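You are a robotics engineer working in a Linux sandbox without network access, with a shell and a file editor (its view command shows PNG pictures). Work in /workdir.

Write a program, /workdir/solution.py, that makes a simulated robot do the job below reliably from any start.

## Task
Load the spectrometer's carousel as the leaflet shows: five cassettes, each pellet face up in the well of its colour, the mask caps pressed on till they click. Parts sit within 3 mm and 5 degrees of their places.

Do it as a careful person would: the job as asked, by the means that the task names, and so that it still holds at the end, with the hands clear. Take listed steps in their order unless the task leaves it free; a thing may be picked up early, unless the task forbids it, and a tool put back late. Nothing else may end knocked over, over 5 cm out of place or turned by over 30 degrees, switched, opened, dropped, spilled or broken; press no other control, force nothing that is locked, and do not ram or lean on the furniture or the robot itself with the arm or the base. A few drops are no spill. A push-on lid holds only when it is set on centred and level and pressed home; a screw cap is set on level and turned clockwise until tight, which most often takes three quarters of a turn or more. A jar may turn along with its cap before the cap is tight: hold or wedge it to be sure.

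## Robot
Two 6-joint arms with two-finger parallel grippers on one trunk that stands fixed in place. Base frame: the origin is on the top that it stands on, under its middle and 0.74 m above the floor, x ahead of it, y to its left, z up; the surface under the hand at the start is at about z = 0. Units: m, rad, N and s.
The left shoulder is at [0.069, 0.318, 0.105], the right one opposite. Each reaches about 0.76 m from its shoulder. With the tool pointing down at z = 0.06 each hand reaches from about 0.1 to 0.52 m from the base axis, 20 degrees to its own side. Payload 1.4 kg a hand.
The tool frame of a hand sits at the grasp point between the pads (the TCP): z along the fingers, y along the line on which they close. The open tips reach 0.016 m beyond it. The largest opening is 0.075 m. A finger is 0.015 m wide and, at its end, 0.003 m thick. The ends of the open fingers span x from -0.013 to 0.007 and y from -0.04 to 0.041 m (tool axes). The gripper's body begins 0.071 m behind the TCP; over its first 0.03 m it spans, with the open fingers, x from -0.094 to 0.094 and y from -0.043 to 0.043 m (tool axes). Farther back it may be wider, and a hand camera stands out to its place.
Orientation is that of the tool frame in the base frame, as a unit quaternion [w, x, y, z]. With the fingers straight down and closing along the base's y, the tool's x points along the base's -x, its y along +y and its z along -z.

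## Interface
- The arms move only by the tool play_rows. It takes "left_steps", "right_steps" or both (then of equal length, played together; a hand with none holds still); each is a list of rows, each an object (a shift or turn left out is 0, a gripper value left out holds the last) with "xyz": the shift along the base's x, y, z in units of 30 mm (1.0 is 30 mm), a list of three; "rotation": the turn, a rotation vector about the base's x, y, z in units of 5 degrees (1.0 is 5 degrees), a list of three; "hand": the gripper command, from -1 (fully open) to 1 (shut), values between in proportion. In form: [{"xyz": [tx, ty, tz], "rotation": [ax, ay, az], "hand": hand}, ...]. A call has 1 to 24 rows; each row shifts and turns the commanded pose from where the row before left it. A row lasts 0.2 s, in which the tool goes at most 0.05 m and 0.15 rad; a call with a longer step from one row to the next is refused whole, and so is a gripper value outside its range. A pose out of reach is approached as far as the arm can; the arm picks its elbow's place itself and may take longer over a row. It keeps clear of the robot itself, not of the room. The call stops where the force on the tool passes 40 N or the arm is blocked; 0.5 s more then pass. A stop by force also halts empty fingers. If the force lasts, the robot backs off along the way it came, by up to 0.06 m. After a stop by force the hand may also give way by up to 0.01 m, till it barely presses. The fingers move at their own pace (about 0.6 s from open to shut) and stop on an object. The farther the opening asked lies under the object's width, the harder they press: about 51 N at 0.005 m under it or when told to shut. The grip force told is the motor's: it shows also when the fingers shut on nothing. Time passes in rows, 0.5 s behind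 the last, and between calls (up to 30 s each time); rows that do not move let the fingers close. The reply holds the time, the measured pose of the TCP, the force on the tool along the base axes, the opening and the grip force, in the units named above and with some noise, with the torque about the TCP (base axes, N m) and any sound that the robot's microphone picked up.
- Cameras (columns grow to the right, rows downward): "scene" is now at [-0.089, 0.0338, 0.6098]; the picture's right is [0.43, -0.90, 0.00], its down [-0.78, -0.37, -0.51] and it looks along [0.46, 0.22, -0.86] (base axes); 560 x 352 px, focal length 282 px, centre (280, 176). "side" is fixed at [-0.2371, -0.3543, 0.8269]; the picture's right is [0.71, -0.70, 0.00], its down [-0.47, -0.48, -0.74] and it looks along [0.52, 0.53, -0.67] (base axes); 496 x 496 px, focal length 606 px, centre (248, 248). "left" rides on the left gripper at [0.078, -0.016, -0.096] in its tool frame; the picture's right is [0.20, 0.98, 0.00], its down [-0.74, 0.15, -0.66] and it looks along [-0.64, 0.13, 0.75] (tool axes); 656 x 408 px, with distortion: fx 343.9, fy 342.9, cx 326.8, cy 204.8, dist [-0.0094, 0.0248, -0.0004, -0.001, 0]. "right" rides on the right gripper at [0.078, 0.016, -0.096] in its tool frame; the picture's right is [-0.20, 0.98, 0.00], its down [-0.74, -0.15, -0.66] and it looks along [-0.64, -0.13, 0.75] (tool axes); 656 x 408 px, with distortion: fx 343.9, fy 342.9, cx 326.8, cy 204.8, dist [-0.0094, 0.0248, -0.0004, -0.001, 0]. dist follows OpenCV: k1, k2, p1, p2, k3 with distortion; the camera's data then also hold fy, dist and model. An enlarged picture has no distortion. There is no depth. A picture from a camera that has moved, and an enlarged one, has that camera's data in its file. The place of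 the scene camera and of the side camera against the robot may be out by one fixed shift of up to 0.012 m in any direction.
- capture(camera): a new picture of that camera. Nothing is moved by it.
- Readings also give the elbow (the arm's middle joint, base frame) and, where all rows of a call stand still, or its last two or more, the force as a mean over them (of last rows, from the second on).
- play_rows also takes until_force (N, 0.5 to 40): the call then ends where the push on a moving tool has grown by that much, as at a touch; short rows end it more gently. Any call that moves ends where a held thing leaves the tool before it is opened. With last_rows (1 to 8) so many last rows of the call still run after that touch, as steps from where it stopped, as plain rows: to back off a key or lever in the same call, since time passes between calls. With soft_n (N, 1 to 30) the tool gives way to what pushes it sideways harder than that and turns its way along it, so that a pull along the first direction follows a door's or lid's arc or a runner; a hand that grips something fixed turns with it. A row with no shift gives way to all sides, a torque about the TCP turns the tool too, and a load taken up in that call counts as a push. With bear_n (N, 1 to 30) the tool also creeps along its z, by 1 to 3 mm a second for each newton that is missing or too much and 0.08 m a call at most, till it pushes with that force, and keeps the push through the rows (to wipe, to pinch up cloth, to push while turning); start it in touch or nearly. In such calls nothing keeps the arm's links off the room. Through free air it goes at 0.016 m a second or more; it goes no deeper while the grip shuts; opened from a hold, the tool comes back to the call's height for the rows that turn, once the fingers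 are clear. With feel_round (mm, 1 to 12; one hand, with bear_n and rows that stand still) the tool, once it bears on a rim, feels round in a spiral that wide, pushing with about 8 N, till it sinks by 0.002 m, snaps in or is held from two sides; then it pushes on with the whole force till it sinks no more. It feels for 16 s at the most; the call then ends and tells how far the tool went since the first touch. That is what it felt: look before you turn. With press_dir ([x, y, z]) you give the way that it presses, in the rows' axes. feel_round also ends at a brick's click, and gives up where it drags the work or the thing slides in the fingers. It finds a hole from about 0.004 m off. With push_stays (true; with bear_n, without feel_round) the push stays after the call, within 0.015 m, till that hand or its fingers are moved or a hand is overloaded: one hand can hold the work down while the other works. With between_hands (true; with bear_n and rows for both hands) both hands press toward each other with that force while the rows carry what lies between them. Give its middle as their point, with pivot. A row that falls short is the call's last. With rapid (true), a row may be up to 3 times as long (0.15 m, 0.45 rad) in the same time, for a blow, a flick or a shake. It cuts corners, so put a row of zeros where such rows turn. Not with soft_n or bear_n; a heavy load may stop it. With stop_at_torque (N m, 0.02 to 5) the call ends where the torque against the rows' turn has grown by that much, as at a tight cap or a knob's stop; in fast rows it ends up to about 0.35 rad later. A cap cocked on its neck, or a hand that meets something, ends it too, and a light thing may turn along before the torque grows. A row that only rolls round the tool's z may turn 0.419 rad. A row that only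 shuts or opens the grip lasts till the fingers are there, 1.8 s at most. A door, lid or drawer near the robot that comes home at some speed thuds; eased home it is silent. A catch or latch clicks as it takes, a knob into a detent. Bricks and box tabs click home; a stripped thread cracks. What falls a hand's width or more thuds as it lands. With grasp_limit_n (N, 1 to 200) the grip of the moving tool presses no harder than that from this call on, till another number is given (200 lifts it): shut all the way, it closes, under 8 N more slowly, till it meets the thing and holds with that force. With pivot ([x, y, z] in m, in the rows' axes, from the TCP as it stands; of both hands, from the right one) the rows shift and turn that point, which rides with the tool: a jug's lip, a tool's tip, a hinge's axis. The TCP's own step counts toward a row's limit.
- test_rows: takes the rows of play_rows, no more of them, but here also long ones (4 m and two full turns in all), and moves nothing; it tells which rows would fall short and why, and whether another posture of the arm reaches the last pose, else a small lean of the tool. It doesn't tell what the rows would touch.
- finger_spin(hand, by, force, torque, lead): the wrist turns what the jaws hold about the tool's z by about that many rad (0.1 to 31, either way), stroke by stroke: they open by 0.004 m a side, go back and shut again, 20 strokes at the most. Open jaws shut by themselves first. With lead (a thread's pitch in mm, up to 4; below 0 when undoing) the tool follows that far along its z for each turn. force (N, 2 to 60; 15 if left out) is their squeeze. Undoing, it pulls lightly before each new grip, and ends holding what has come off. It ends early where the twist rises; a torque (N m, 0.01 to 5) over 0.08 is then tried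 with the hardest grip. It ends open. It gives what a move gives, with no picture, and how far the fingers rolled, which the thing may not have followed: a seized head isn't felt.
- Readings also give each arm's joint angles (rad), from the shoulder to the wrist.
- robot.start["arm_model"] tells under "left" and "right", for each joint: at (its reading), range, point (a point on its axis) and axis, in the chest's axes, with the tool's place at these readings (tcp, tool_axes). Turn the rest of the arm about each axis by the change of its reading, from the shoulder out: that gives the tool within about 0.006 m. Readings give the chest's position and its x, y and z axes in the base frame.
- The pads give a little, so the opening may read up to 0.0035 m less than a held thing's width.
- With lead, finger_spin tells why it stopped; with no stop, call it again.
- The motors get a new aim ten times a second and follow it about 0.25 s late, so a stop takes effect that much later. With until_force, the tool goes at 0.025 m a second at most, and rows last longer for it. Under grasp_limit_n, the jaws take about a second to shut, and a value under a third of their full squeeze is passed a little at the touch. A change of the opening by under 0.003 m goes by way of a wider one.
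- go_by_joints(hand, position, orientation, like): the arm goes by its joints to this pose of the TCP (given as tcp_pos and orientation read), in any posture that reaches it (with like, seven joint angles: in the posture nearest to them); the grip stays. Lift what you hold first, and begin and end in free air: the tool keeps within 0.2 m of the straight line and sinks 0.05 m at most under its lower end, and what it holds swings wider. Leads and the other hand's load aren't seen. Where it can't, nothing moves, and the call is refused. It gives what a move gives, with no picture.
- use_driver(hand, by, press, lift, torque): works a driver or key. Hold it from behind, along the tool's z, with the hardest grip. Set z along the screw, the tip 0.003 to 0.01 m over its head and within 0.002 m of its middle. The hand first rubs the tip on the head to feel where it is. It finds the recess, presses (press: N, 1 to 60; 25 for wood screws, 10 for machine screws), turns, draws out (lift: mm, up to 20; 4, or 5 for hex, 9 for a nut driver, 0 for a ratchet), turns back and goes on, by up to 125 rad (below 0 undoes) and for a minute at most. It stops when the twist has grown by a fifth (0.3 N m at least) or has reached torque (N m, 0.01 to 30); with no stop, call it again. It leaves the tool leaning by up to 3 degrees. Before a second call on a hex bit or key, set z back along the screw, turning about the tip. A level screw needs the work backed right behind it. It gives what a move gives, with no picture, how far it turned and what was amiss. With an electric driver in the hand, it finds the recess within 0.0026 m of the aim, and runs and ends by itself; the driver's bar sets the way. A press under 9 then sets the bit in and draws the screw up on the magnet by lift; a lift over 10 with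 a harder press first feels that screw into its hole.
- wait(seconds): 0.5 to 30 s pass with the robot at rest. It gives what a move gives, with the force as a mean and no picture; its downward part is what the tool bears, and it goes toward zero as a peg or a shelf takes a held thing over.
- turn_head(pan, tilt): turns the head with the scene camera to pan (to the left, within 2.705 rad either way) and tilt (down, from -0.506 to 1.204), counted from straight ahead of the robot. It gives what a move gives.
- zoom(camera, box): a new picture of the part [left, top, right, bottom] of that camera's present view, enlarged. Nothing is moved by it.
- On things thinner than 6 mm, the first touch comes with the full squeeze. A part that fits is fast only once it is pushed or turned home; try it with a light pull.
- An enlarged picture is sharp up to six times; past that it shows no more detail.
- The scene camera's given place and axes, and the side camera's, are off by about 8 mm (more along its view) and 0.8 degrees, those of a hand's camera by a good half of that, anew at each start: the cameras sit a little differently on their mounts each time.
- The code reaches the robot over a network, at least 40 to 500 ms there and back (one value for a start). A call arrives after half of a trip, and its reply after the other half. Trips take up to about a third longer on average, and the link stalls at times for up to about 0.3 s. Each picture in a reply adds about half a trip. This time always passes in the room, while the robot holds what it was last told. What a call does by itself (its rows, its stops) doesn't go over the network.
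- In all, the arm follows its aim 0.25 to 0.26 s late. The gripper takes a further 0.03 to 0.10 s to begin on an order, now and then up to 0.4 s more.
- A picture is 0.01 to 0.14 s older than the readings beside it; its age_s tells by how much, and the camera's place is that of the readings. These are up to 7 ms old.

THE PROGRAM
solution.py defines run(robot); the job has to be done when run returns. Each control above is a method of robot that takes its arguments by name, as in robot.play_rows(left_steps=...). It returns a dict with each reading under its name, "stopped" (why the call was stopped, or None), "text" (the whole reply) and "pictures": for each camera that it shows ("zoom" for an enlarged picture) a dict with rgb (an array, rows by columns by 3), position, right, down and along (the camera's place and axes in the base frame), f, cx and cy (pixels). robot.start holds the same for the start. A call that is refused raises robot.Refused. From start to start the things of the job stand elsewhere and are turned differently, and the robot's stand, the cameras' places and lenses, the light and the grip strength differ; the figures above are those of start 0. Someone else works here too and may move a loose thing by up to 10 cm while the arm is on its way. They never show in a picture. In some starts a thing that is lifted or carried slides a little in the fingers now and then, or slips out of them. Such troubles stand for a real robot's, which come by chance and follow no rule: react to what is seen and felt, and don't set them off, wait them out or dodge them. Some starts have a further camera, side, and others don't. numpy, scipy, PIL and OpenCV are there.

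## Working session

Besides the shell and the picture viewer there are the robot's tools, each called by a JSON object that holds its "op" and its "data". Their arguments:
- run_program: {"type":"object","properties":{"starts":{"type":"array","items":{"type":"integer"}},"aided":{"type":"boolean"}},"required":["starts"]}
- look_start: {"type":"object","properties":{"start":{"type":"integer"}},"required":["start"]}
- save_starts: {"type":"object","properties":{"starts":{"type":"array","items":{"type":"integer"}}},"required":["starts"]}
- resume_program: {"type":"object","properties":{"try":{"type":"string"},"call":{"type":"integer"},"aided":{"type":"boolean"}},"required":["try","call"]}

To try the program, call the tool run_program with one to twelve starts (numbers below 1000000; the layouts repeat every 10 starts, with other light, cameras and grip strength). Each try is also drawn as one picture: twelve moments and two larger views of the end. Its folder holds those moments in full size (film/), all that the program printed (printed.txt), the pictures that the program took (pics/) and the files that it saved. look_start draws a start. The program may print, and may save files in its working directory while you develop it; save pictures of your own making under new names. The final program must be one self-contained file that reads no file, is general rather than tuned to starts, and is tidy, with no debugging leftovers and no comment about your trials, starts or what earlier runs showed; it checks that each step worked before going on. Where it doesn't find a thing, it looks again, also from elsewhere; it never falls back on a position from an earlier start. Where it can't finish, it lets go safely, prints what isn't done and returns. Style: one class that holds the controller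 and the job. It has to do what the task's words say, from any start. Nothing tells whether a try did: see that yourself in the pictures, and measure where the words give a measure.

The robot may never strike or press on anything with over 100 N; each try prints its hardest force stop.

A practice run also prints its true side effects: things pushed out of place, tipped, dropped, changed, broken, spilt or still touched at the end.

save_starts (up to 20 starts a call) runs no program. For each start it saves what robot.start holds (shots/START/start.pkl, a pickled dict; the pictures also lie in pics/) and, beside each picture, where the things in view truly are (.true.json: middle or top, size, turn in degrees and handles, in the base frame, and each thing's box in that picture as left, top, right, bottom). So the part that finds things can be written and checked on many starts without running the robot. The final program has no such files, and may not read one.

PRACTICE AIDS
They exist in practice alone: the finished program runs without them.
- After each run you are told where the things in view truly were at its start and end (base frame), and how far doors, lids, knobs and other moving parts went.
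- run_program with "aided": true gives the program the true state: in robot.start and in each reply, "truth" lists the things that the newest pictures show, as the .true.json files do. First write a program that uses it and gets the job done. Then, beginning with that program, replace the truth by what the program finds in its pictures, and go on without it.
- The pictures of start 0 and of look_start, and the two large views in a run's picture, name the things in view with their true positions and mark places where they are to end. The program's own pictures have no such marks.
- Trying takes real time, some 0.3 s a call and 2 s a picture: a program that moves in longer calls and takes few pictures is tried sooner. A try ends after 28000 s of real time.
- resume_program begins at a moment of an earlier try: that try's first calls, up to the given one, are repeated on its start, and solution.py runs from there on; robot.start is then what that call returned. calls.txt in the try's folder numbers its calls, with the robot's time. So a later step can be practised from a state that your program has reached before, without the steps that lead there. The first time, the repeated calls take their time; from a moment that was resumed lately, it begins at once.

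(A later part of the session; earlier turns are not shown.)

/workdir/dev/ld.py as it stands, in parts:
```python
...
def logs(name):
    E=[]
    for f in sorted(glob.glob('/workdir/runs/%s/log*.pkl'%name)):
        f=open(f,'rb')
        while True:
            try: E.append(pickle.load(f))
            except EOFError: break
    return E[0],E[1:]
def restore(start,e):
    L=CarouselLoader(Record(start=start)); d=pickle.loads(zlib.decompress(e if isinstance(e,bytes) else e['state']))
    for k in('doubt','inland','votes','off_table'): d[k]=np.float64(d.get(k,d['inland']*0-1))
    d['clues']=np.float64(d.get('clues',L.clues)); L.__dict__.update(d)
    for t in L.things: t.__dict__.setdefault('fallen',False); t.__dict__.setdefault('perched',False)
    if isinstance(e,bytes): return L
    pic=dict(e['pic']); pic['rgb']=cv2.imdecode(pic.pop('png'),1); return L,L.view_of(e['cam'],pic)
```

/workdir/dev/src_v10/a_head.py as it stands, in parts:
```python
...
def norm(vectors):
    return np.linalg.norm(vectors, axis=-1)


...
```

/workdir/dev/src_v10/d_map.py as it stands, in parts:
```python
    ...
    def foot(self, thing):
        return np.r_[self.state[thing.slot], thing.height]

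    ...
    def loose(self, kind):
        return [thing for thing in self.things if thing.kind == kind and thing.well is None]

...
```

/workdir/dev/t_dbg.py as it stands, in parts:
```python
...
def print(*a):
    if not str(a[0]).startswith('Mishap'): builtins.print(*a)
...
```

```bash
cd /workdir/dev; grep -n "white well" ../runs/045_start76/trace.txt | cut -c1-150; cat t_dbg.py; cat ld.py; cat tv.py
```

```text
124:[249 v38] INSERT body white well[297.6 244.3]
290:[585 v86] INSERT support white well[297.6 244.5]
405:[772 v107] INSERT pellet white well[297.6 244.2]
545:[1075 v149] INSERT cap white well[295.1 253.3]
558:[1093 v151] RECOVER RuntimeError: the cap in the white well doesn't sit right
566:[1105 v152] INSERT cap white well[295.  253.3]
572:[1120 v155] RECOVER RuntimeError: the pellet of the white well isn't seen
573:[1121 v155] INSERT cap white well[295.  253.2]


import pickle,time,traceback,zlib
np.set_printoptions(precision=1,suppress=True,linewidth=200)
class Spy:
    def __init__(s,robot,L): s.r=robot; s.L=L; s.start=robot.start; s.Refused=robot.Refused; s.n=0; s.calls=[]; s.keys=set(); s.truth=robot.start.get('truth') or []
    def __getattr__(s,name):
        f=getattr(s.r,name)
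        def g(**k):
            s.n+=1; r=f(**k)
            if r.get('truth') and name!='test_rows': s.truth=r['truth']
            if 'pictures' in r and r['pictures']: s.pic=r['pictures']
            if 'heard' in r['text']: s.L.say('   ~ %s %s'%(name,[l for l in r['text'].split('\n') if 'heard' in l]))
            if name=='play_rows' and (r['stopped'] or 'heard' in r['text'] and 'snap' not in r['text']): s.L.say('   !! %s | %s'%(r['stopped'],[l for l in r['text'].split('\n') if 'heard' in l]),True)
            if name=='play_rows' and r['stopped'] and 'limit' in r['stopped']: s.L.say('   ?? '+repr(r['text']))
            if name in('play_rows','go_by_joints'):
                odd=[l[:200] for l in r['text'].split('\n') if (l.split(':')[0] not in s.keys or ' row' in l) and 'heard' not in l]; s.keys.update(l.split(':')[0] for l in odd)
                if odd and s.n>6: s.L.say('   ## %s %s'%(name,odd))
            if name=='go_by_joints' and s.L.command.get(k['hand']) is not None:
                a=k['hand']; q=s.L.joints(a); s.L.say('   sync %s moved %.1f'%(a,norm(np.array(r[a+'_tcp_pos'])-s.L.reading[a+'_tcp_pos'])*1e3)) if norm(np.array(r[a+'_tcp_pos'])-s.L.reading[a+'_tcp_pos'])>.003 else 0
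            if name=='play_rows': s.calls.append((s.n,s.L.tag,len(list(k.values())[0]),{a:b for a,b in r.items() if a not in('pictures','text','truth')}))
            return r
        return g
class Debug(CarouselLoader):
    def __init__(s,robot):
        s.tag=''; s.t0=time.time(); s.out=open('trace.txt','w'); s.logf=open('log.pkl','wb'); s.views=0; s.depth=0
        pickle.dump(robot.start,s.logf); super().__init__(Spy(robot,s))
    def say(s,t,loud=False):
        t='[%d v%d] %s'%(s.robot.n,s.views,t); s.out.write(t+'\n'); s.out.flush()
        if loud: print(t[:170])
    def snap(s):
        d={k:v for k,v in s.__dict__.items() if k not in('robot','out','logf','last_view','reading')}
        for k in('doubt','inland','votes','off_table','clues'): d[k]=np.float16(d[k])
        d['last_view']={k:v and Record(joints=getattr(v,'joints',None)) for k,v in s.last_view.items()}
        d['reading']={k:v for k,v in s.reading.items() if k not in('pictures','truth','arm_model')}
        return zlib.compress(pickle.dumps(d),1)
    def picture(s,camera,box=None):
        st=s.snap(); v=super().picture(camera,box); pic=dict(s.robot.pic['zoom' if box else camera]); pic['png']=cv2.imencode('.png',pic.pop('rgb'))[1]
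        pickle.dump(dict(cam=camera,tag=s.tag,pic=pic,state=st,truth=s.robot.truth,call=s.robot.n),s.logf); s.logf.flush(); s.views+=1
        if s.views%50==0: s.logf=open('log%d.pkl'%(s.views//50),'wb')
        return v
    def name(s,t): return '%s%s%s'%('' if t.colour=='plain' else t.colour+' ',t.kind,s.foot(t)[:2]*1e3)+('~%s'%t.axis if t.axis[2]<.5 else '')
    def look(s,camera,discover=(),box=None,focus=None):
        before=list(s.things); v=super().look(camera,discover,box,focus)
        s.say('  look %s seen %d new %s lost %s missing %s'%(camera,len(v.seen),[s.name(t) for t in s.things if t not in before] if camera!='scene' else '',[s.name(t) for t in before if t not in s.things],s.missing()))
        return v
    def near(s,p,kind):
        T=[t for t in s.robot.truth if kind in t['name'].replace('pellet support','support')]
        if not T: return ''
        t=min(T,key=lambda t:norm(np.array(t['centre'])-p)); return 'truth%s tilt %s'%(np.array(t['centre'])*1e3,t['tilt']) if norm(np.array(t['centre'])-p)<.05 else ''
    def desc(s,p):
        pl,ax=s.pose(p.arm,p.joints); return '%s %s cost %.1f lean %.2f open %.0f q %s'%(p.arm,s.name(p.hold.part),p.cost,np.arccos(-ax[2,2]),p.opening*1e3,np.degrees(p.joints).round())
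    def pick(s,p):
        s.tag='pick'; s.say('PICK %s%s'%(s.desc(p),(' ASIDE' if p.hold.aside else '')+(' axis %s'%p.hold.part.axis if p.hold.part.axis[2]<.5 else ''))); super().pick(p); h=s.held[p.arm]
        s.say('  held w %.1f foot err %s'%(s.reading[p.arm+'_opening']*1e3,(h.foot-p.hold.foot)*1e3))
    def drag(s,p):
        s.tag='drag'; s.say('DRAG %s F%.0f stroke %s %s'%(s.desc(p),p.force,p.stroke*1e3,s.near(s.top(p.hold.part),p.hold.part.kind))); super().drag(p); s.say('  dragged '+s.near(s.top(p.hold.part),p.hold.part.kind))
    def sight(s,p):
        d=super().sight(p); s.say('  sight %s q %.2f %s'%(d*1e3,p.hold.part.fit.quality,s.near(s.top(p.hold.part),p.hold.part.kind))); return d
    def settle(s,arm,point,target,tol,ahead=0.0):
        def err(a): pl,ax=s.pose(arm,s.joints(arm)+a*SHOULDER); return (pl+ax@point-target)*1e3
        n=s.robot.n; e=err(ahead); a=super().settle(arm,point,target,tol,ahead); s.say('  settle %s -> %s in %d'%(e,err(a),s.robot.n-n)); return a
    def measure_hold(s,view):
        h=s.held[view.camera]; f,a=h.foot.copy(),h.axis.copy(); super().measure_hold(view); h=s.held[view.camera]; p,ax=s.held_pose(view.camera)
        s.say('  hold dfoot %s daxis %s at %s %s'%((h.foot-f)*1e3,np.degrees(h.axis-a),(p+ax*KINDS[h.part.kind].height/2)*1e3,s.near(p,h.part.kind)))
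    def insert(s,arm,well):
        s.tag='insert'; s.say('INSERT %s %s'%(s.held[arm].part.kind,s.name(well))); super().insert(arm,well)
    def enter(s,arm,goal,seat,height):
        super().enter(arm,goal,seat,height); s.say('  entered %s (mouth %.0f)'%((s.held_pose(arm)[0]-seat)*1e3,height*1e3))
    def seat(s,arm,goal,seat):
        if s.held[arm].part.kind=='cap': s.say('  before press: snapped %s body %s'%(s.snapped,s.near(seat,'body')))
        try: super().seat(arm,goal,seat)
        finally: s.say('  seated %s snap %s F %s %s'%((s.held_pose(arm)[0]-seat)*1e3,s.snapped,s.reading[arm+'_ft_force'],s.near(seat+UP*.01,s.held[arm].part.kind)))
    def check_seat(s,stance,well,floor):
        part=well.stack[-1]
        try: super().check_seat(stance,well,floor)
        finally: s.say('  check off %s lean %s q %.2f %s'%((s.foot(part)-s.foot(well))[:2]*1e3,np.degrees(part.fit.axis[:2]),part.fit.quality,s.near(s.top(part),part.kind)))
    def overlook(s,c,r): s.tag='overlook'; s.say('OVERLOOK %s %.0f'%(c*1e3,r*1e3)); super().overlook(c,r)
    def discover_perched(s,views,kind,c,r):
        t=time.time(); before=list(s.things); super().discover_perched(views,kind,c,r)
        s.say('  perched %s in %d views: %s %.0fs'%(kind,len(views),['%s z %.0f axis %s'%(s.name(p),s.ground(p)[2]*1e3,np.round(p.axis*100)) for p in s.things if p not in before],time.time()-t))
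    def set_aside(s,arm): s.tag='aside'; s.say('ASIDE'); super().set_aside(arm)
    def plan_aside(s,arm):
        t=time.time(); p=super().plan_aside(arm); s.say('  spot %s'%(p and '%s axis %s fall %.2f lean %.2f'%(p.spot*1e3,p.axis,p.fall,np.arccos(-s.pose(arm,p.joints)[1][2,2])))+' %.1fs'%(time.time()-t)); return p
    def explore(s): s.tag='explore'; s.say('EXPLORE %s'%s.missing()); super().explore()
    def calibrate(s,arm):
        if arm in s.calibrated: return
        s.tag='cal'; s.say('CALIBRATE '+arm); super().calibrate(arm); e=s.state[BLOCK[arm]]; s.say('  base %s off %s mount %s'%(e[SHIFT]*1e3,np.degrees(e[OFFSET]),e[MOUNT_SHIFT]*1e3))
    def recover(s): s.say('RECOVER '+traceback.format_exc().strip().split('\n')[-1][:200]); super().recover()
    def lookouts(s,st,thing,floor):
        t=time.time(); r=super().lookouts(st,thing,floor); p=s.pose(st.arm,st.joints)[0]; s.say('  lookouts %s %.1fs'%([(s.pose(st.arm,j)[0]-p)*1e3 for j in r],time.time()-t)); return r
import builtins
def print(*a):
    if not str(a[0]).startswith('Mishap'): builtins.print(*a)
def run(robot):
    L=Debug(robot)
    try: L.load()
    except Exception: L.say(traceback.format_exc()); print(traceback.format_exc()[-600:])
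    L.say('END stacks %s real %.0f sim %.0f'%([len(w.stack) for w in L.loose('well')],time.time()-L.t0,L.reading['clock']),True)
    pickle.dump(L.robot.calls,open('calls.pkl','wb')); pickle.dump(L.snap(),open('end.pkl','wb'))
import pickle,glob,json,time,sys,os
sys.path.insert(0,'/workdir/dev')
exec(compile(''.join(open(f).read() for f in sorted(glob.glob('/workdir/dev/src/*.py'))),'/workdir/solution.py','exec'))
from plot import grid
np.set_printoptions(precision=1,suppress=True,linewidth=200)
def load(name):
    D=pickle.load(open(glob.glob('/workdir/runs/%s/log.pkl'%name)[0],'rb'))
    for e in D['log']: e['pic']['rgb']=cv2.imdecode(e['pic'].pop('png'),1)
    return D
def draw(L,view,fits,k=1,lab=None):
    im=cv2.resize(view.rgb[:,:,::-1].copy(),None,fx=k,fy=k)
    im[cv2.resize(cv2.morphologyEx(view.covered,cv2.MORPH_GRADIENT,np.ones((2,2))),None,fx=k,fy=k)>0]=(0,255,0)
    for f in fits:
        _,px,_,sh=L.outline(view,f.kind,f.foot,f.axis); col={'well':(255,255,0),'body':(255,255,255),'support':(0,255,0),'pellet':(255,0,255),'cap':(0,0,255)}[f.kind]
        for p in px[sh]: cv2.circle(im,tuple(np.int32((p+.5)*k)),0 if k<2 else 1,col,-1)
        cv2.putText(im,'%s%d'%(f.kind[0],f.quality*100) if lab is None else lab(f),tuple(np.int32(L.project(view,f.top)[0]*k)),0,.45,col,1)
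    return im
import zlib
def logs(name):
    E=[]
    for f in sorted(glob.glob('/workdir/runs/%s/log*.pkl'%name)):
        f=open(f,'rb')
        while True:
            try: E.append(pickle.load(f))
            except EOFError: break
    return E[0],E[1:]
def restore(start,e):
    L=CarouselLoader(Record(start=start)); d=pickle.loads(zlib.decompress(e if isinstance(e,bytes) else e['state']))
    for k in('doubt','inland','votes','off_table'): d[k]=np.float64(d.get(k,d['inland']*0-1))
    d['clues']=np.float64(d.get('clues',L.clues)); L.__dict__.update(d)
    for t in L.things: t.__dict__.setdefault('fallen',False); t.__dict__.setdefault('perched',False)
    if isinstance(e,bytes): return L
    pic=dict(e['pic']); pic['rgb']=cv2.imdecode(pic.pop('png'),1); return L,L.view_of(e['cam'],pic)
"""tv.py run view... [-k kind] [-d]: replays views (numbered from 1 as in trace.txt)"""
from ld import *
a=sys.argv[1:]; kinds=a[a.index('-k')+1].split(',') if '-k' in a else []
start,E=logs(a[0]); ims=[]
for i in [int(x) for x in a[1:] if x.isdigit()]:
    L,v=restore(start,E[i-1]); things=list(L.things); L.observe(v,L.missing() or ORDER if '-d' in a else ()); F=[Record(kind=x.kind,foot=L.foot(x),top=L.top(x),axis=x.axis,quality=x.fit.quality) for x in v.seen]
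    for x in things:
        if x.kind in kinds and x not in v.seen:
            pts,_,_,sh=L.outline(v,x.kind,L.foot(x),x.axis); scr=v.screens+[L.cylinder(o) for o in things if o is not x]; share=np.mean(sh&~L.shadowed(v,pts,scr))
            if sh.mean()>.1:
                f=L.fit(v,x.kind,L.foot(x),x.axis,scr); print(i,x.kind,x.colour,L.foot(x)*1e3,'shown %.2f share %.2f'%(sh.mean(),share),f and ('q %.2f'%f.quality,L.colour_of(v,f,scr,x.colour),(f.top-L.top(x))*1e3,'s %.1f'%L.correct(v,L.top(x),f.top,f.spread,x.slot,True)))
    if v.camera in SIDE and L.held[v.camera]:
        f=L.fit(v,L.held[v.camera].part.kind,*L.held_pose(v.camera),lean=.06); F+=[f] if f else []
    im=draw(L,v,F); cv2.putText(im,str(i),(5,20),0,.7,(0,255,255),2); ims.append(im)
cv2.imwrite('/tmp/a.png',grid(ims,min(3,len(ims))))
```

```bash
cd /workdir/dev; cat src/c_vision.py
```

```text
    # ---------------------------------------------------------------- pictures

    def view_of(self, camera, picture):
        """A picture without distortion, with what is needed to work out where it was taken."""
        focal = np.array([picture["f"], picture.get("fy") or picture["f"]])
        centre = np.array([picture["cx"], picture["cy"]]) - 0.5
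        rgb = np.ascontiguousarray(picture["rgb"][..., :3], np.uint8)
        if np.any(picture.get("dist")):
            lens = np.array([[focal[0], 0, centre[0]], [0, focal[1], centre[1]], [0, 0, 1]])
            maps = cv2.initUndistortRectifyMap(lens, np.array(picture["dist"], float), None, lens,
                                               rgb.shape[1::-1], cv2.CV_32FC1)
            rgb = cv2.remap(rgb, *maps, cv2.INTER_CUBIC, borderMode=cv2.BORDER_REPLICATE)
        view = Record(camera=camera, rgb=rgb, focal=focal, centre=centre, levels={}, focus=None,
                      size=np.array(rgb.shape[1::-1]), covered=np.zeros(rgb.shape[:2], np.uint8),
                      given=(np.array(picture["position"]), self.axes_of(picture)))
        if camera in SIDE:
            view.joints = self.joints(camera)
        self.place_view(view)
        if camera in SIDE:
            self.cover_fingers(view, self.reading[camera + "_opening"])
        view.screens = self.screens(view)
        self.find_table(view)
        return view

    def preview(self, arm, joints):
        """The view that a hand's camera would have at a posture, without a picture."""
        picture = self.robot.start["pictures"][arm]
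        view = Record(camera=arm, joints=joints, focal=np.full(2, picture["f"]), size=np.array(picture["rgb"].shape[1::-1]),
                      centre=np.array([picture["cx"], picture["cy"]]), covered=np.zeros(picture["rgb"].shape[:2], np.uint8))
        self.place_view(view)
        return view

    @staticmethod
    def axes_of(picture):
        return Rotation.from_matrix(np.array([picture[k] for k in ("right", "down", "along")]).T).as_matrix()

    def cover_fingers(self, view, opening):
        """Marks the pixels that the hand itself takes up."""
        place, axes = self.pose(view.camera, view.joints)
        palm = np.array([(x, y, z) for x in (-0.08, 0.008) for y in (-0.05, 0.05) for z in (-0.07, -0.075)])
        for points in (*finger_points(opening), palm):
            pixels = self.project(view, place + points @ axes.T)[0]
            cv2.fillConvexPoly(view.covered, cv2.convexHull(np.int32(pixels)), 1)
        slack = np.sqrt(self.spread[BLOCK[view.camera], BLOCK[view.camera]][MOUNT_SHIFT, MOUNT_SHIFT].trace())
        view.covered = cv2.dilate(view.covered, np.ones((2 * int(2 + 1500 * slack) + 1,) * 2, np.uint8))

    def find_table(self, view):
        """Works out each pixel's tone against the table's: redness, yellowness and brightness."""
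        tone = np.log(cv2.GaussianBlur(view.rgb, (0, 0), 1) + np.float32(8)) @ np.float32([[1, 0, 0], [-1, 1, 1], [0, -1, 0]])
        points, earlier = GROUND[self.bare][::5], self.table_tones[view.camera]
        samples = self.sample(view, tone, points[~self.shadowed(view, points, view.screens)])
        if len(samples) > 40 or not earlier:
            earlier.append(np.median(samples if len(samples) else tone.reshape(-1, 3), 0))
        usual = sorted(earlier, key=lambda tone: tone[1])[len(earlier) // 2]
        samples = samples[(abs(samples - usual) < (0.05, 0.06, 0.6)).all(-1)]
        view.tone = tone - (np.median(samples, 0) if len(samples) > 40 else usual)
        view.table = (abs(view.tone - (0, 0.01, -0.15)) < (0.04, 0.06, 0.5)).all(-1) & (view.covered == 0)
        view.table &= view.rgb[..., 2] < 250

    def sample(self, view, image, points):
        """An image's values at those points that the picture shows."""
        pixels, depth = self.project(view, points)
        at = np.int32(pixels[(depth > 0.03) & self.open_at(view, pixels)] + 0.5)
        return image[at[:, 1], at[:, 0]]

    @staticmethod
    def project(view, points):
        """Pixels and depths of points."""
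        local = (points - view.eye) @ view.axes
        depth = local[..., 2]
        return view.centre + view.focal * local[..., :2] / np.maximum(depth, 0.01)[..., None], depth

    @staticmethod
    def open_at(view, pixels, margin=2):
        """Whether pixels lie in the picture and off the hand."""
        inside = ((pixels > margin) & (pixels < view.size - 1 - margin)).all(-1)
        at = np.int32(np.clip(pixels, 0, view.size - 1))
        return inside & (view.covered[at[..., 1], at[..., 0]] == 0)

    @staticmethod
    def level(view, step):
        """The picture shrunk by a factor, with its edges as complex numbers of the doubled angle."""
        if step not in view.levels:
            lab = cv2.cvtColor(view.rgb.astype(np.float32) / 255, cv2.COLOR_RGB2Lab)
            lab = np.ascontiguousarray(cv2.GaussianBlur(lab, (0, 0), 0.7 * step)[::step, ::step])
            across, down = (cv2.Scharr(lab, -1, *order) / 32 for order in ((1, 0), (0, 1)))
            doubled = ((across + 1j * down) ** 2).sum(2)
            power = abs(doubled)
            faint = max(0.5, 2.5 * np.sqrt(np.median(power)))
            thin = cv2.Canny(np.int16(across * 100), np.int16(down * 100), 50 * faint, 50 * faint,
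                             L2gradient=True) > 0
            field = thin * doubled / (power + faint ** 2)
            real, imag = (3 * cv2.GaussianBlur(np.float32(part), (0, 0), 1.1) for part in (field.real, field.imag))
            field = (real + 1j * imag) / np.maximum(1, np.hypot(real, imag))
            view.levels[step] = Record(lab=lab, field=field, faint=faint)
        return view.levels[step]

    def outline(self, view, kind, foot, axis):
        """Points on a thing's edges, their pixels, their normals there, and which face the camera."""
        form = KINDS[kind]
        below = ((view.eye - foot) * axis).sum(-1, keepdims=True) < form.height / 2
        r, z, chamfer = form.edges[:, np.int32(below[..., 0])]
        foot, axis = (foot + below * form.height * axis)[..., None, :], np.where(below, -axis, axis)[..., None, :]
        above = ((view.eye - foot) * axis).sum(-1)
        toward = view.eye - foot - above[..., None] * axis
        reach, ahead = norm(toward), unit(toward)
        aside = np.cross(axis, ahead)
        angle = form.angle + form.flank * np.arccos(np.minimum(1, form.radius / (reach + 1e-9)))
        cos, sin = np.cos(angle)[..., None], np.sin(angle)[..., None]
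        before = reach * cos[..., 0] - r
        cut = chamfer * (before > above - z)
        points = foot + (r - cut)[..., None] * (cos * ahead + sin * aside) + (z - cut)[..., None] * axis
        tangents = np.where(form.flank[:, None] != 0, axis, cos * aside - sin * ahead)
        pixels, depth = self.project(view, points)
        along = self.project(view, points + 1e-4 * tangents)[0] - pixels
        normals = np.exp(1j * np.arctan2(along[..., 0], -along[..., 1]))
        facing = np.where(form.side != 0, form.side * before > 0, (above - z > 0.12 * reach) | form.rim & (before > 0))
        facing = np.where(form.flank != 0, reach > 1.3 * form.radius, facing)
        return points, pixels, normals, facing & (depth > 0.03) & self.open_at(view, pixels)

    @staticmethod
    def shadowed(view, points, screens):
        """Which points are hidden from the camera by upright cylinders (x, y, radius, foot, top)."""
        if not len(screens):
            return np.zeros(len(points), bool)
        x, y, radius, foot, top = np.asarray(screens).T[:, :, None]
        ray = view.eye - points
        rise = np.maximum(ray[:, 2], 1e-6)
        first = np.maximum(0, (foot - points[:, 2]) / rise)
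        last = np.minimum(1, (top - points[:, 2]) / rise)
        dx, dy = points[:, 0] - x, points[:, 1] - y
        nearest = np.clip(-(dx * ray[:, 0] + dy * ray[:, 1]) / (norm(ray[:, :2]) ** 2 + 1e-12), first, last)
        return ((first < last) & (np.hypot(dx + nearest * ray[:, 0], dy + nearest * ray[:, 1]) < radius)).any(0)

    def agreement(self, view, kind, feet, axes, step, use=True):
        """How well the picture's edges follow the outline at each of many poses, from -1 to 1."""
        field = self.level(view, step).field
        _, pixels, normals, shown = self.outline(view, kind, feet, axes)
        shown = shown & use
        at = np.int32(np.clip(pixels / step + 0.5, 0, np.array(field.shape[::-1]) - 1))
        match = (field[at[..., 1], at[..., 0]] * normals.conj() ** 2).real
        return (match * shown).sum(-1) / np.maximum(shown.sum(-1), 0.6 * np.mean(use) * shown.shape[-1])

    def step_for(self, view, kind, foot):
        """The shrinking factor at which a thing's radius takes some 10 to 20 pixels."""
        size = view.focal[0] * KINDS[kind].radius / np.maximum(self.project(view, foot)[1], 0.03)
        return 2 ** np.int32(np.clip(np.log2(size / 10), 0, 3))

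    def fit(self, view, kind, foot, axis=UP, screens=(), lean=0.03):
        """Moves a thing's outline onto the picture's edges, from coarse to fine.

        Returns its pose, the share of the visible outline that lies on an edge, how many points more
        do so than not, the share that is visible and the covariance of the middle of its top.
        """
        form = KINDS[kind]
        top = foot + form.height * axis
        ray, far, lean = unit(top - view.eye), norm(top - view.eye), lean if abs(axis[2]) > 0.5 else 0.25
        prior = np.diag([0, 0, 0] + [lean ** -2] * 3) + np.pad(np.eye(3) / (0.03 * far) ** 2, (0, 3))
        offsets, change = np.arange(-3.5, 3.6, 0.5), np.zeros(6)
        steps = [step for step in (8, 4, 2, 1) if step <= self.step_for(view, kind, foot)]
        for step in sorted(2 * steps + [1], reverse=True):
            level = self.level(view, step)
            now_top, now_axis = top + change[:3], spin(change[3:]) @ axis
            points, pixels, normals, shown = self.outline(view, kind, now_top - form.height * now_axis, now_axis)
            shown &= ~self.shadowed(view, points, screens)
            if shown.sum() < 12:
                return None
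            points, pixels, normals = points[shown], pixels[shown], normals[shown]
            line = (pixels[:, 0] + 1j * pixels[:, 1])[:, None] / step + normals[:, None] * offsets
            profile, left, right = (
                cv2.remap(level.lab, np.float32(at.real), np.float32(at.imag), cv2.INTER_LINEAR,
                          borderMode=cv2.BORDER_REPLICATE)
                for at in (line, line + 1j * normals[:, None], line - 1j * normals[:, None]))
            slope = norm(profile[:, 2:] - profile[:, :-2])
            skew = norm(left - right)[:, 1:-1] / 2
            peak = (slope[:, 1:-1] >= slope[:, 2:]) & (slope[:, 1:-1] > slope[:, :-2])
            peak &= (slope > np.maximum(0.7 * level.faint, 2 * skew))[:, 1:-1]
            best = (peak * slope[:, 1:-1] ** 0.5 * np.exp(-offsets[2:-2] ** 2 / 3)).argmax(1)
            before, at, after = (slope[np.arange(len(best)), best + k] for k in range(3))
            miss = offsets[2:-2][best] + 0.25 * (before - after) / np.minimum(before - 2 * at + after, -1e-6)
            miss = np.where(peak.any(1), miss, 9.0)
            normal = np.stack([normals.real, normals.imag], 1)
            depth = (points - view.eye) @ view.axes[:, 2]
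            pull = np.c_[normal * view.focal, -(normal * (pixels - view.centre)).sum(1)] @ view.axes.T
            pull = pull / depth[:, None] / step
            rows, move = np.c_[pull, np.cross(points - now_top, pull)], np.zeros(6)
            for scale in (1.5, 0.8, 0.5):
                trust = peak.any(1) * at / (at + level.faint) / (1 + ((miss - rows @ move) / scale) ** 2)
                information = rows.T @ (trust[:, None] * rows) + prior
                move = np.linalg.solve(information, rows.T @ (trust * miss) - prior @ change)
            change += move
        top, axis = top + change[:3], spin(change[3:]) @ axis
        slack = 0.5 + 0.00025 * view.focal[0] / far
        pixel = far / view.focal[0]
        spread = (np.linalg.inv(information)[:3, :3] + np.eye(3) * (0.00015 ** 2 + (0.5 * pixel) ** 2)
                  + np.outer(ray, ray) * (far * (0.003 + 0.25 * pixel / form.radius)) ** 2)
        hits = abs(miss - rows @ move) < slack
        return Record(kind=kind, top=top, axis=axis, foot=top - form.height * axis, spread=spread,
                      quality=hits.mean(), evidence=hits.sum() - (~hits).sum(), shown=shown.mean())

    def refit(self, view, fit, screens=(), fallen=True):
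        """Fits a thing again as it would rest. One that may have fallen is also tried end for end, and rolled."""
        axis, middle, half = resting(fit.axis), (fit.foot + fit.top) / 2, KINDS[fit.kind].height / 2
        rolls, ways = np.unique(np.outer((-0.004, 0, 0.004), np.cross(axis, UP)), axis=0), (axis, -axis)[:1 + fallen]
        if fallen and fit.kind == "pellet":
            ways = [ways[int(self.face_votes(view, middle, axis, screens) < 0)]]
        fits = (self.fit(view, fit.kind, middle + roll - half * way, way, screens) for roll in rolls for way in ways)
        return max(filter(None, fits), key=lambda fit: fit.evidence + 2 * fit.axis[2], default=None)

    def search(self, view, kind, axes, anchor, normal=UP, within=None, screens=(), most=10):
        """Fits for the likeliest places of a thing that rests with its axis in one of some ways.

        It is sought on a plane through an anchor: all over the picture, or else within some pixels of that point.
        """
        form, found, tall = KINDS[kind], [], 2 * half_height(KINDS[kind], axes[0][2]) * UP
        use, steps = True, (1, 2, 4, 8)
        if within:
            steps = (max(1, self.step_for(view, kind, anchor) // (1 if axes[0][2] else 2)),)
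            use = ~self.shadowed(view, self.outline(view, kind, self.foot_over(kind, anchor, axes[0]), axes[0])[0], screens)
        for step in steps:
            pixels = np.dstack(np.meshgrid(*(np.arange(0, size, 1.5 * step) for size in view.size)))
            rays = np.dstack([(pixels - view.centre) / view.focal, np.ones(pixels.shape[:2])]) @ view.axes.T
            depth = (view.eye - anchor - tall) @ normal / np.maximum(-rays @ normal, 1e-6)
            ground = view.eye + rays * depth[..., None] - tall
            tried = (depth > 0.04) & (depth < view.focal[0] * form.radius / 6)
            if within:
                tried &= norm(pixels - self.project(view, anchor + tall)[0]) < within + 2 * step
                tried &= norm(ground - anchor) < 0.1
            else:
                tried &= (self.step_for(view, kind, ground) == step) & self.in_reach(ground)
                tried &= (unit(rays)[..., 2] < -0.3) & (view.focus is None or norm(ground - view.focus) < 0.15)
                tried &= self.stands_out(view, kind, step)[np.int32(pixels[..., 1]), np.int32(pixels[..., 0])]
            scores = np.zeros((len(axes), *depth.shape), np.float32)
            for score, axis in zip(scores, axes if tried.any() else ()):
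                batches = np.array_split(self.foot_over(kind, ground[tried], axis), 1 + tried.sum() // 500)
                score[tried] = np.concatenate([self.agreement(view, kind, batch, axis, step, use) for batch in batches])
            score = scores.max(0)
            peaks = (score > 0.22) & (score == cv2.dilate(score, np.ones((5, 5), np.uint8)))
            found += zip(score[peaks], ground[peaks], np.array(axes)[scores.argmax(0)[peaks]])
        found.sort(key=lambda entry: -entry[0])
        fits = (self.fit(view, kind, self.foot_over(kind, at, axis), axis, screens) for _, at, axis in found[:most])
        return [fit for fit in fits if fit]

    @staticmethod
    def in_reach(points):
        return np.minimum(*(norm(points[..., :2] - foot[:2]) for foot in FOOT.values())) < 0.86

    def stands_out(self, view, kind, step):
        """Pixels that could be the middle of such a thing: not table, but with table or edges near."""
        def share(mask, size):
            return cv2.blur(np.float32(mask), (size * step + 1,) * 2)

        likely = (share(view.table, 12) < 0.6) & (view.covered == 0)
        if kind == "well":
            return likely & (share(self.tinted(view.tone, "body"), 10) > 0.6) & (share(view.table, 200) > 0.03)
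        if kind != "pellet":
            likely &= share(self.tinted(view.tone, kind), 24) > 0.25
        return likely & (share(view.table, 64) > 0.12)

    @staticmethod
    def tinted(tones, kind):
        red, yellow = tones[..., 0], tones[..., 1]
        if kind == "support":
            return (yellow < -0.45) & (red < -0.25)
        if kind == "cap":
            return (yellow > 0.1) & (red > -0.15) & (red < 0.35) & (red < yellow)
        return (abs(red + 0.08) < 0.17) & (abs(yellow + 0.19) < 0.2)

    @staticmethod
    def circle(centre, radius, axis=UP):
        first = unit(np.cross(axis, (0.6, 0.8, 0.01)))
        angles = np.radians(np.arange(0, 360, 10))[:, None]
        return centre + radius * (np.cos(angles) * first + np.sin(angles) * np.cross(axis, first))

    def spare_colours(self, place):
        """The colours of which no pellet is known to be anywhere but at a place."""
        taken = [thing.colour for thing in self.loose("pellet") + [part for part in self.things if part.well]
                 if norm(self.foot(thing) - place) > 0.025]
        return [colour for colour in TONES if colour not in taken]

    def face_votes(self, view, middle, axis, screens):
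        """How many more points of a picture speak for a pellet's face lying along an axis than against it."""
        nearer = np.sign((view.eye - middle) @ axis)
        points = self.circle(middle + 0.003 * nearer * axis, 0.011, axis)
        tones = self.sample(view, view.tone, points[~self.shadowed(view, points, screens)])
        wanted = np.reshape([TONES[colour] for colour in self.spare_colours(middle)], (-1, 1, 3))
        metal = (abs(tones - (-0.07, -0.2, -0.28)) < (0.12, 0.08, 0.43)).all(-1)
        return nearer * (2 * ((norm((tones - wanted) / (0.4, 0.33, 0.75)) < 1).any(0) & ~metal) - 1).sum()

    def colour_of(self, view, fit, screens=(), expected=None):
        """The colour of a fitted thing, or None where it doesn't look like its kind.

        A thing that is expected is judged more leniently. A pellet that hides its face is taken for a missing one.
        """
        form = KINDS[fit.kind]
        radii = (form.face, 0.0125)[:1 + (fit.kind == "pellet")]
        points = np.vstack([self.circle(fit.top, radius, fit.axis) for radius in radii])
        if fit.axis[2] < 0.5:
            toward = unit(view.eye - fit.top)
            points = self.circle((fit.top + fit.foot + form.height * toward) / 2, form.height / 3, toward)
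        face = self.sample(view, view.tone, points[~self.shadowed(view, points, screens)])
        if len(face) < 6:
            return None
        if fit.kind not in ("well", "pellet"):
            return "plain" if self.tinted(face, fit.kind).mean() > 0.4 else None
        if fit.axis[2] < 0.5:
            colour = expected or next(iter(self.spare_colours(fit.foot)), None)
            return colour if self.tinted(face, "support").mean() < 0.6 else None
        strict = expected is None
        scale = (0.33, 0.27, 0.5) if strict else (0.45, 0.38, 0.9)
        misses = {name: norm((face - tone) / scale) for name, tone in TONES.items()}
        name = min(TONES, key=lambda name: np.median(misses[name]))
        if name == "white" and np.percentile(face[:, 2], 70) < (0.0 if strict else -0.3):
            return None
        if strict and fit.kind == "pellet" and np.median(abs(face[:, 2] - np.median(face[:, 2]))) > 0.09:
            return None
        return name if np.mean(misses[name] < 1) > (0.7 if fit.kind == "pellet" else 0.35) else None

    def table_around(self, view, fit):
        """The share of table among what shows round a thing's foot."""
        x, y, radius, low, top = self.cylinder(fit, (fit.foot, fit.axis))
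        ring = self.circle(np.array([x, y, low]), radius + 0.007)
        ring = ring[~self.shadowed(view, ring, [(x, y, radius + 0.002, low, top)])]
        return (self.sample(view, view.table, ring).sum() + 0.5) / (len(ring) + 1)
```

```bash
cd /workdir/dev; export OMP_NUM_THREADS=1 OPENBLAS_NUM_THREADS=1; cat > v1.py <<'EOF'
from ld import *
import sys
start,E=logs(sys.argv[1]); prev=None
for i,e in enumerate(E):
    L=restore(start,e['state'])
    W={w.colour:(L.foot(w)[:2]*1e3,np.sqrt(np.diag(L.spread[w.slot,w.slot]))*1e3,len(w.stack),w.slot.start,w.score) for w in L.loose('well')}
    if prev:
        for c in W:
            if c in prev and (norm(W[c][0]-prev[c][0])>1.2 or W[c][3]!=prev[c][3]) and i>20: print('view',i,c,prev[c],'->',W[c])
    prev=W
EOF
python3 v1.py 045_start76
```

```text
view 126 white (array([297.6, 244.2]), array([0.8, 0.8]), 3, 108, 4) -> (array([294.7, 253.6]), array([1.2, 1.8]), 3, 108, 4)
view 217 white (array([295.2, 253.3]), array([1.1, 1.8]), 3, 108, 4) -> (array([297.1, 244.4]), array([1., 1.]), 3, 108, 4)
```

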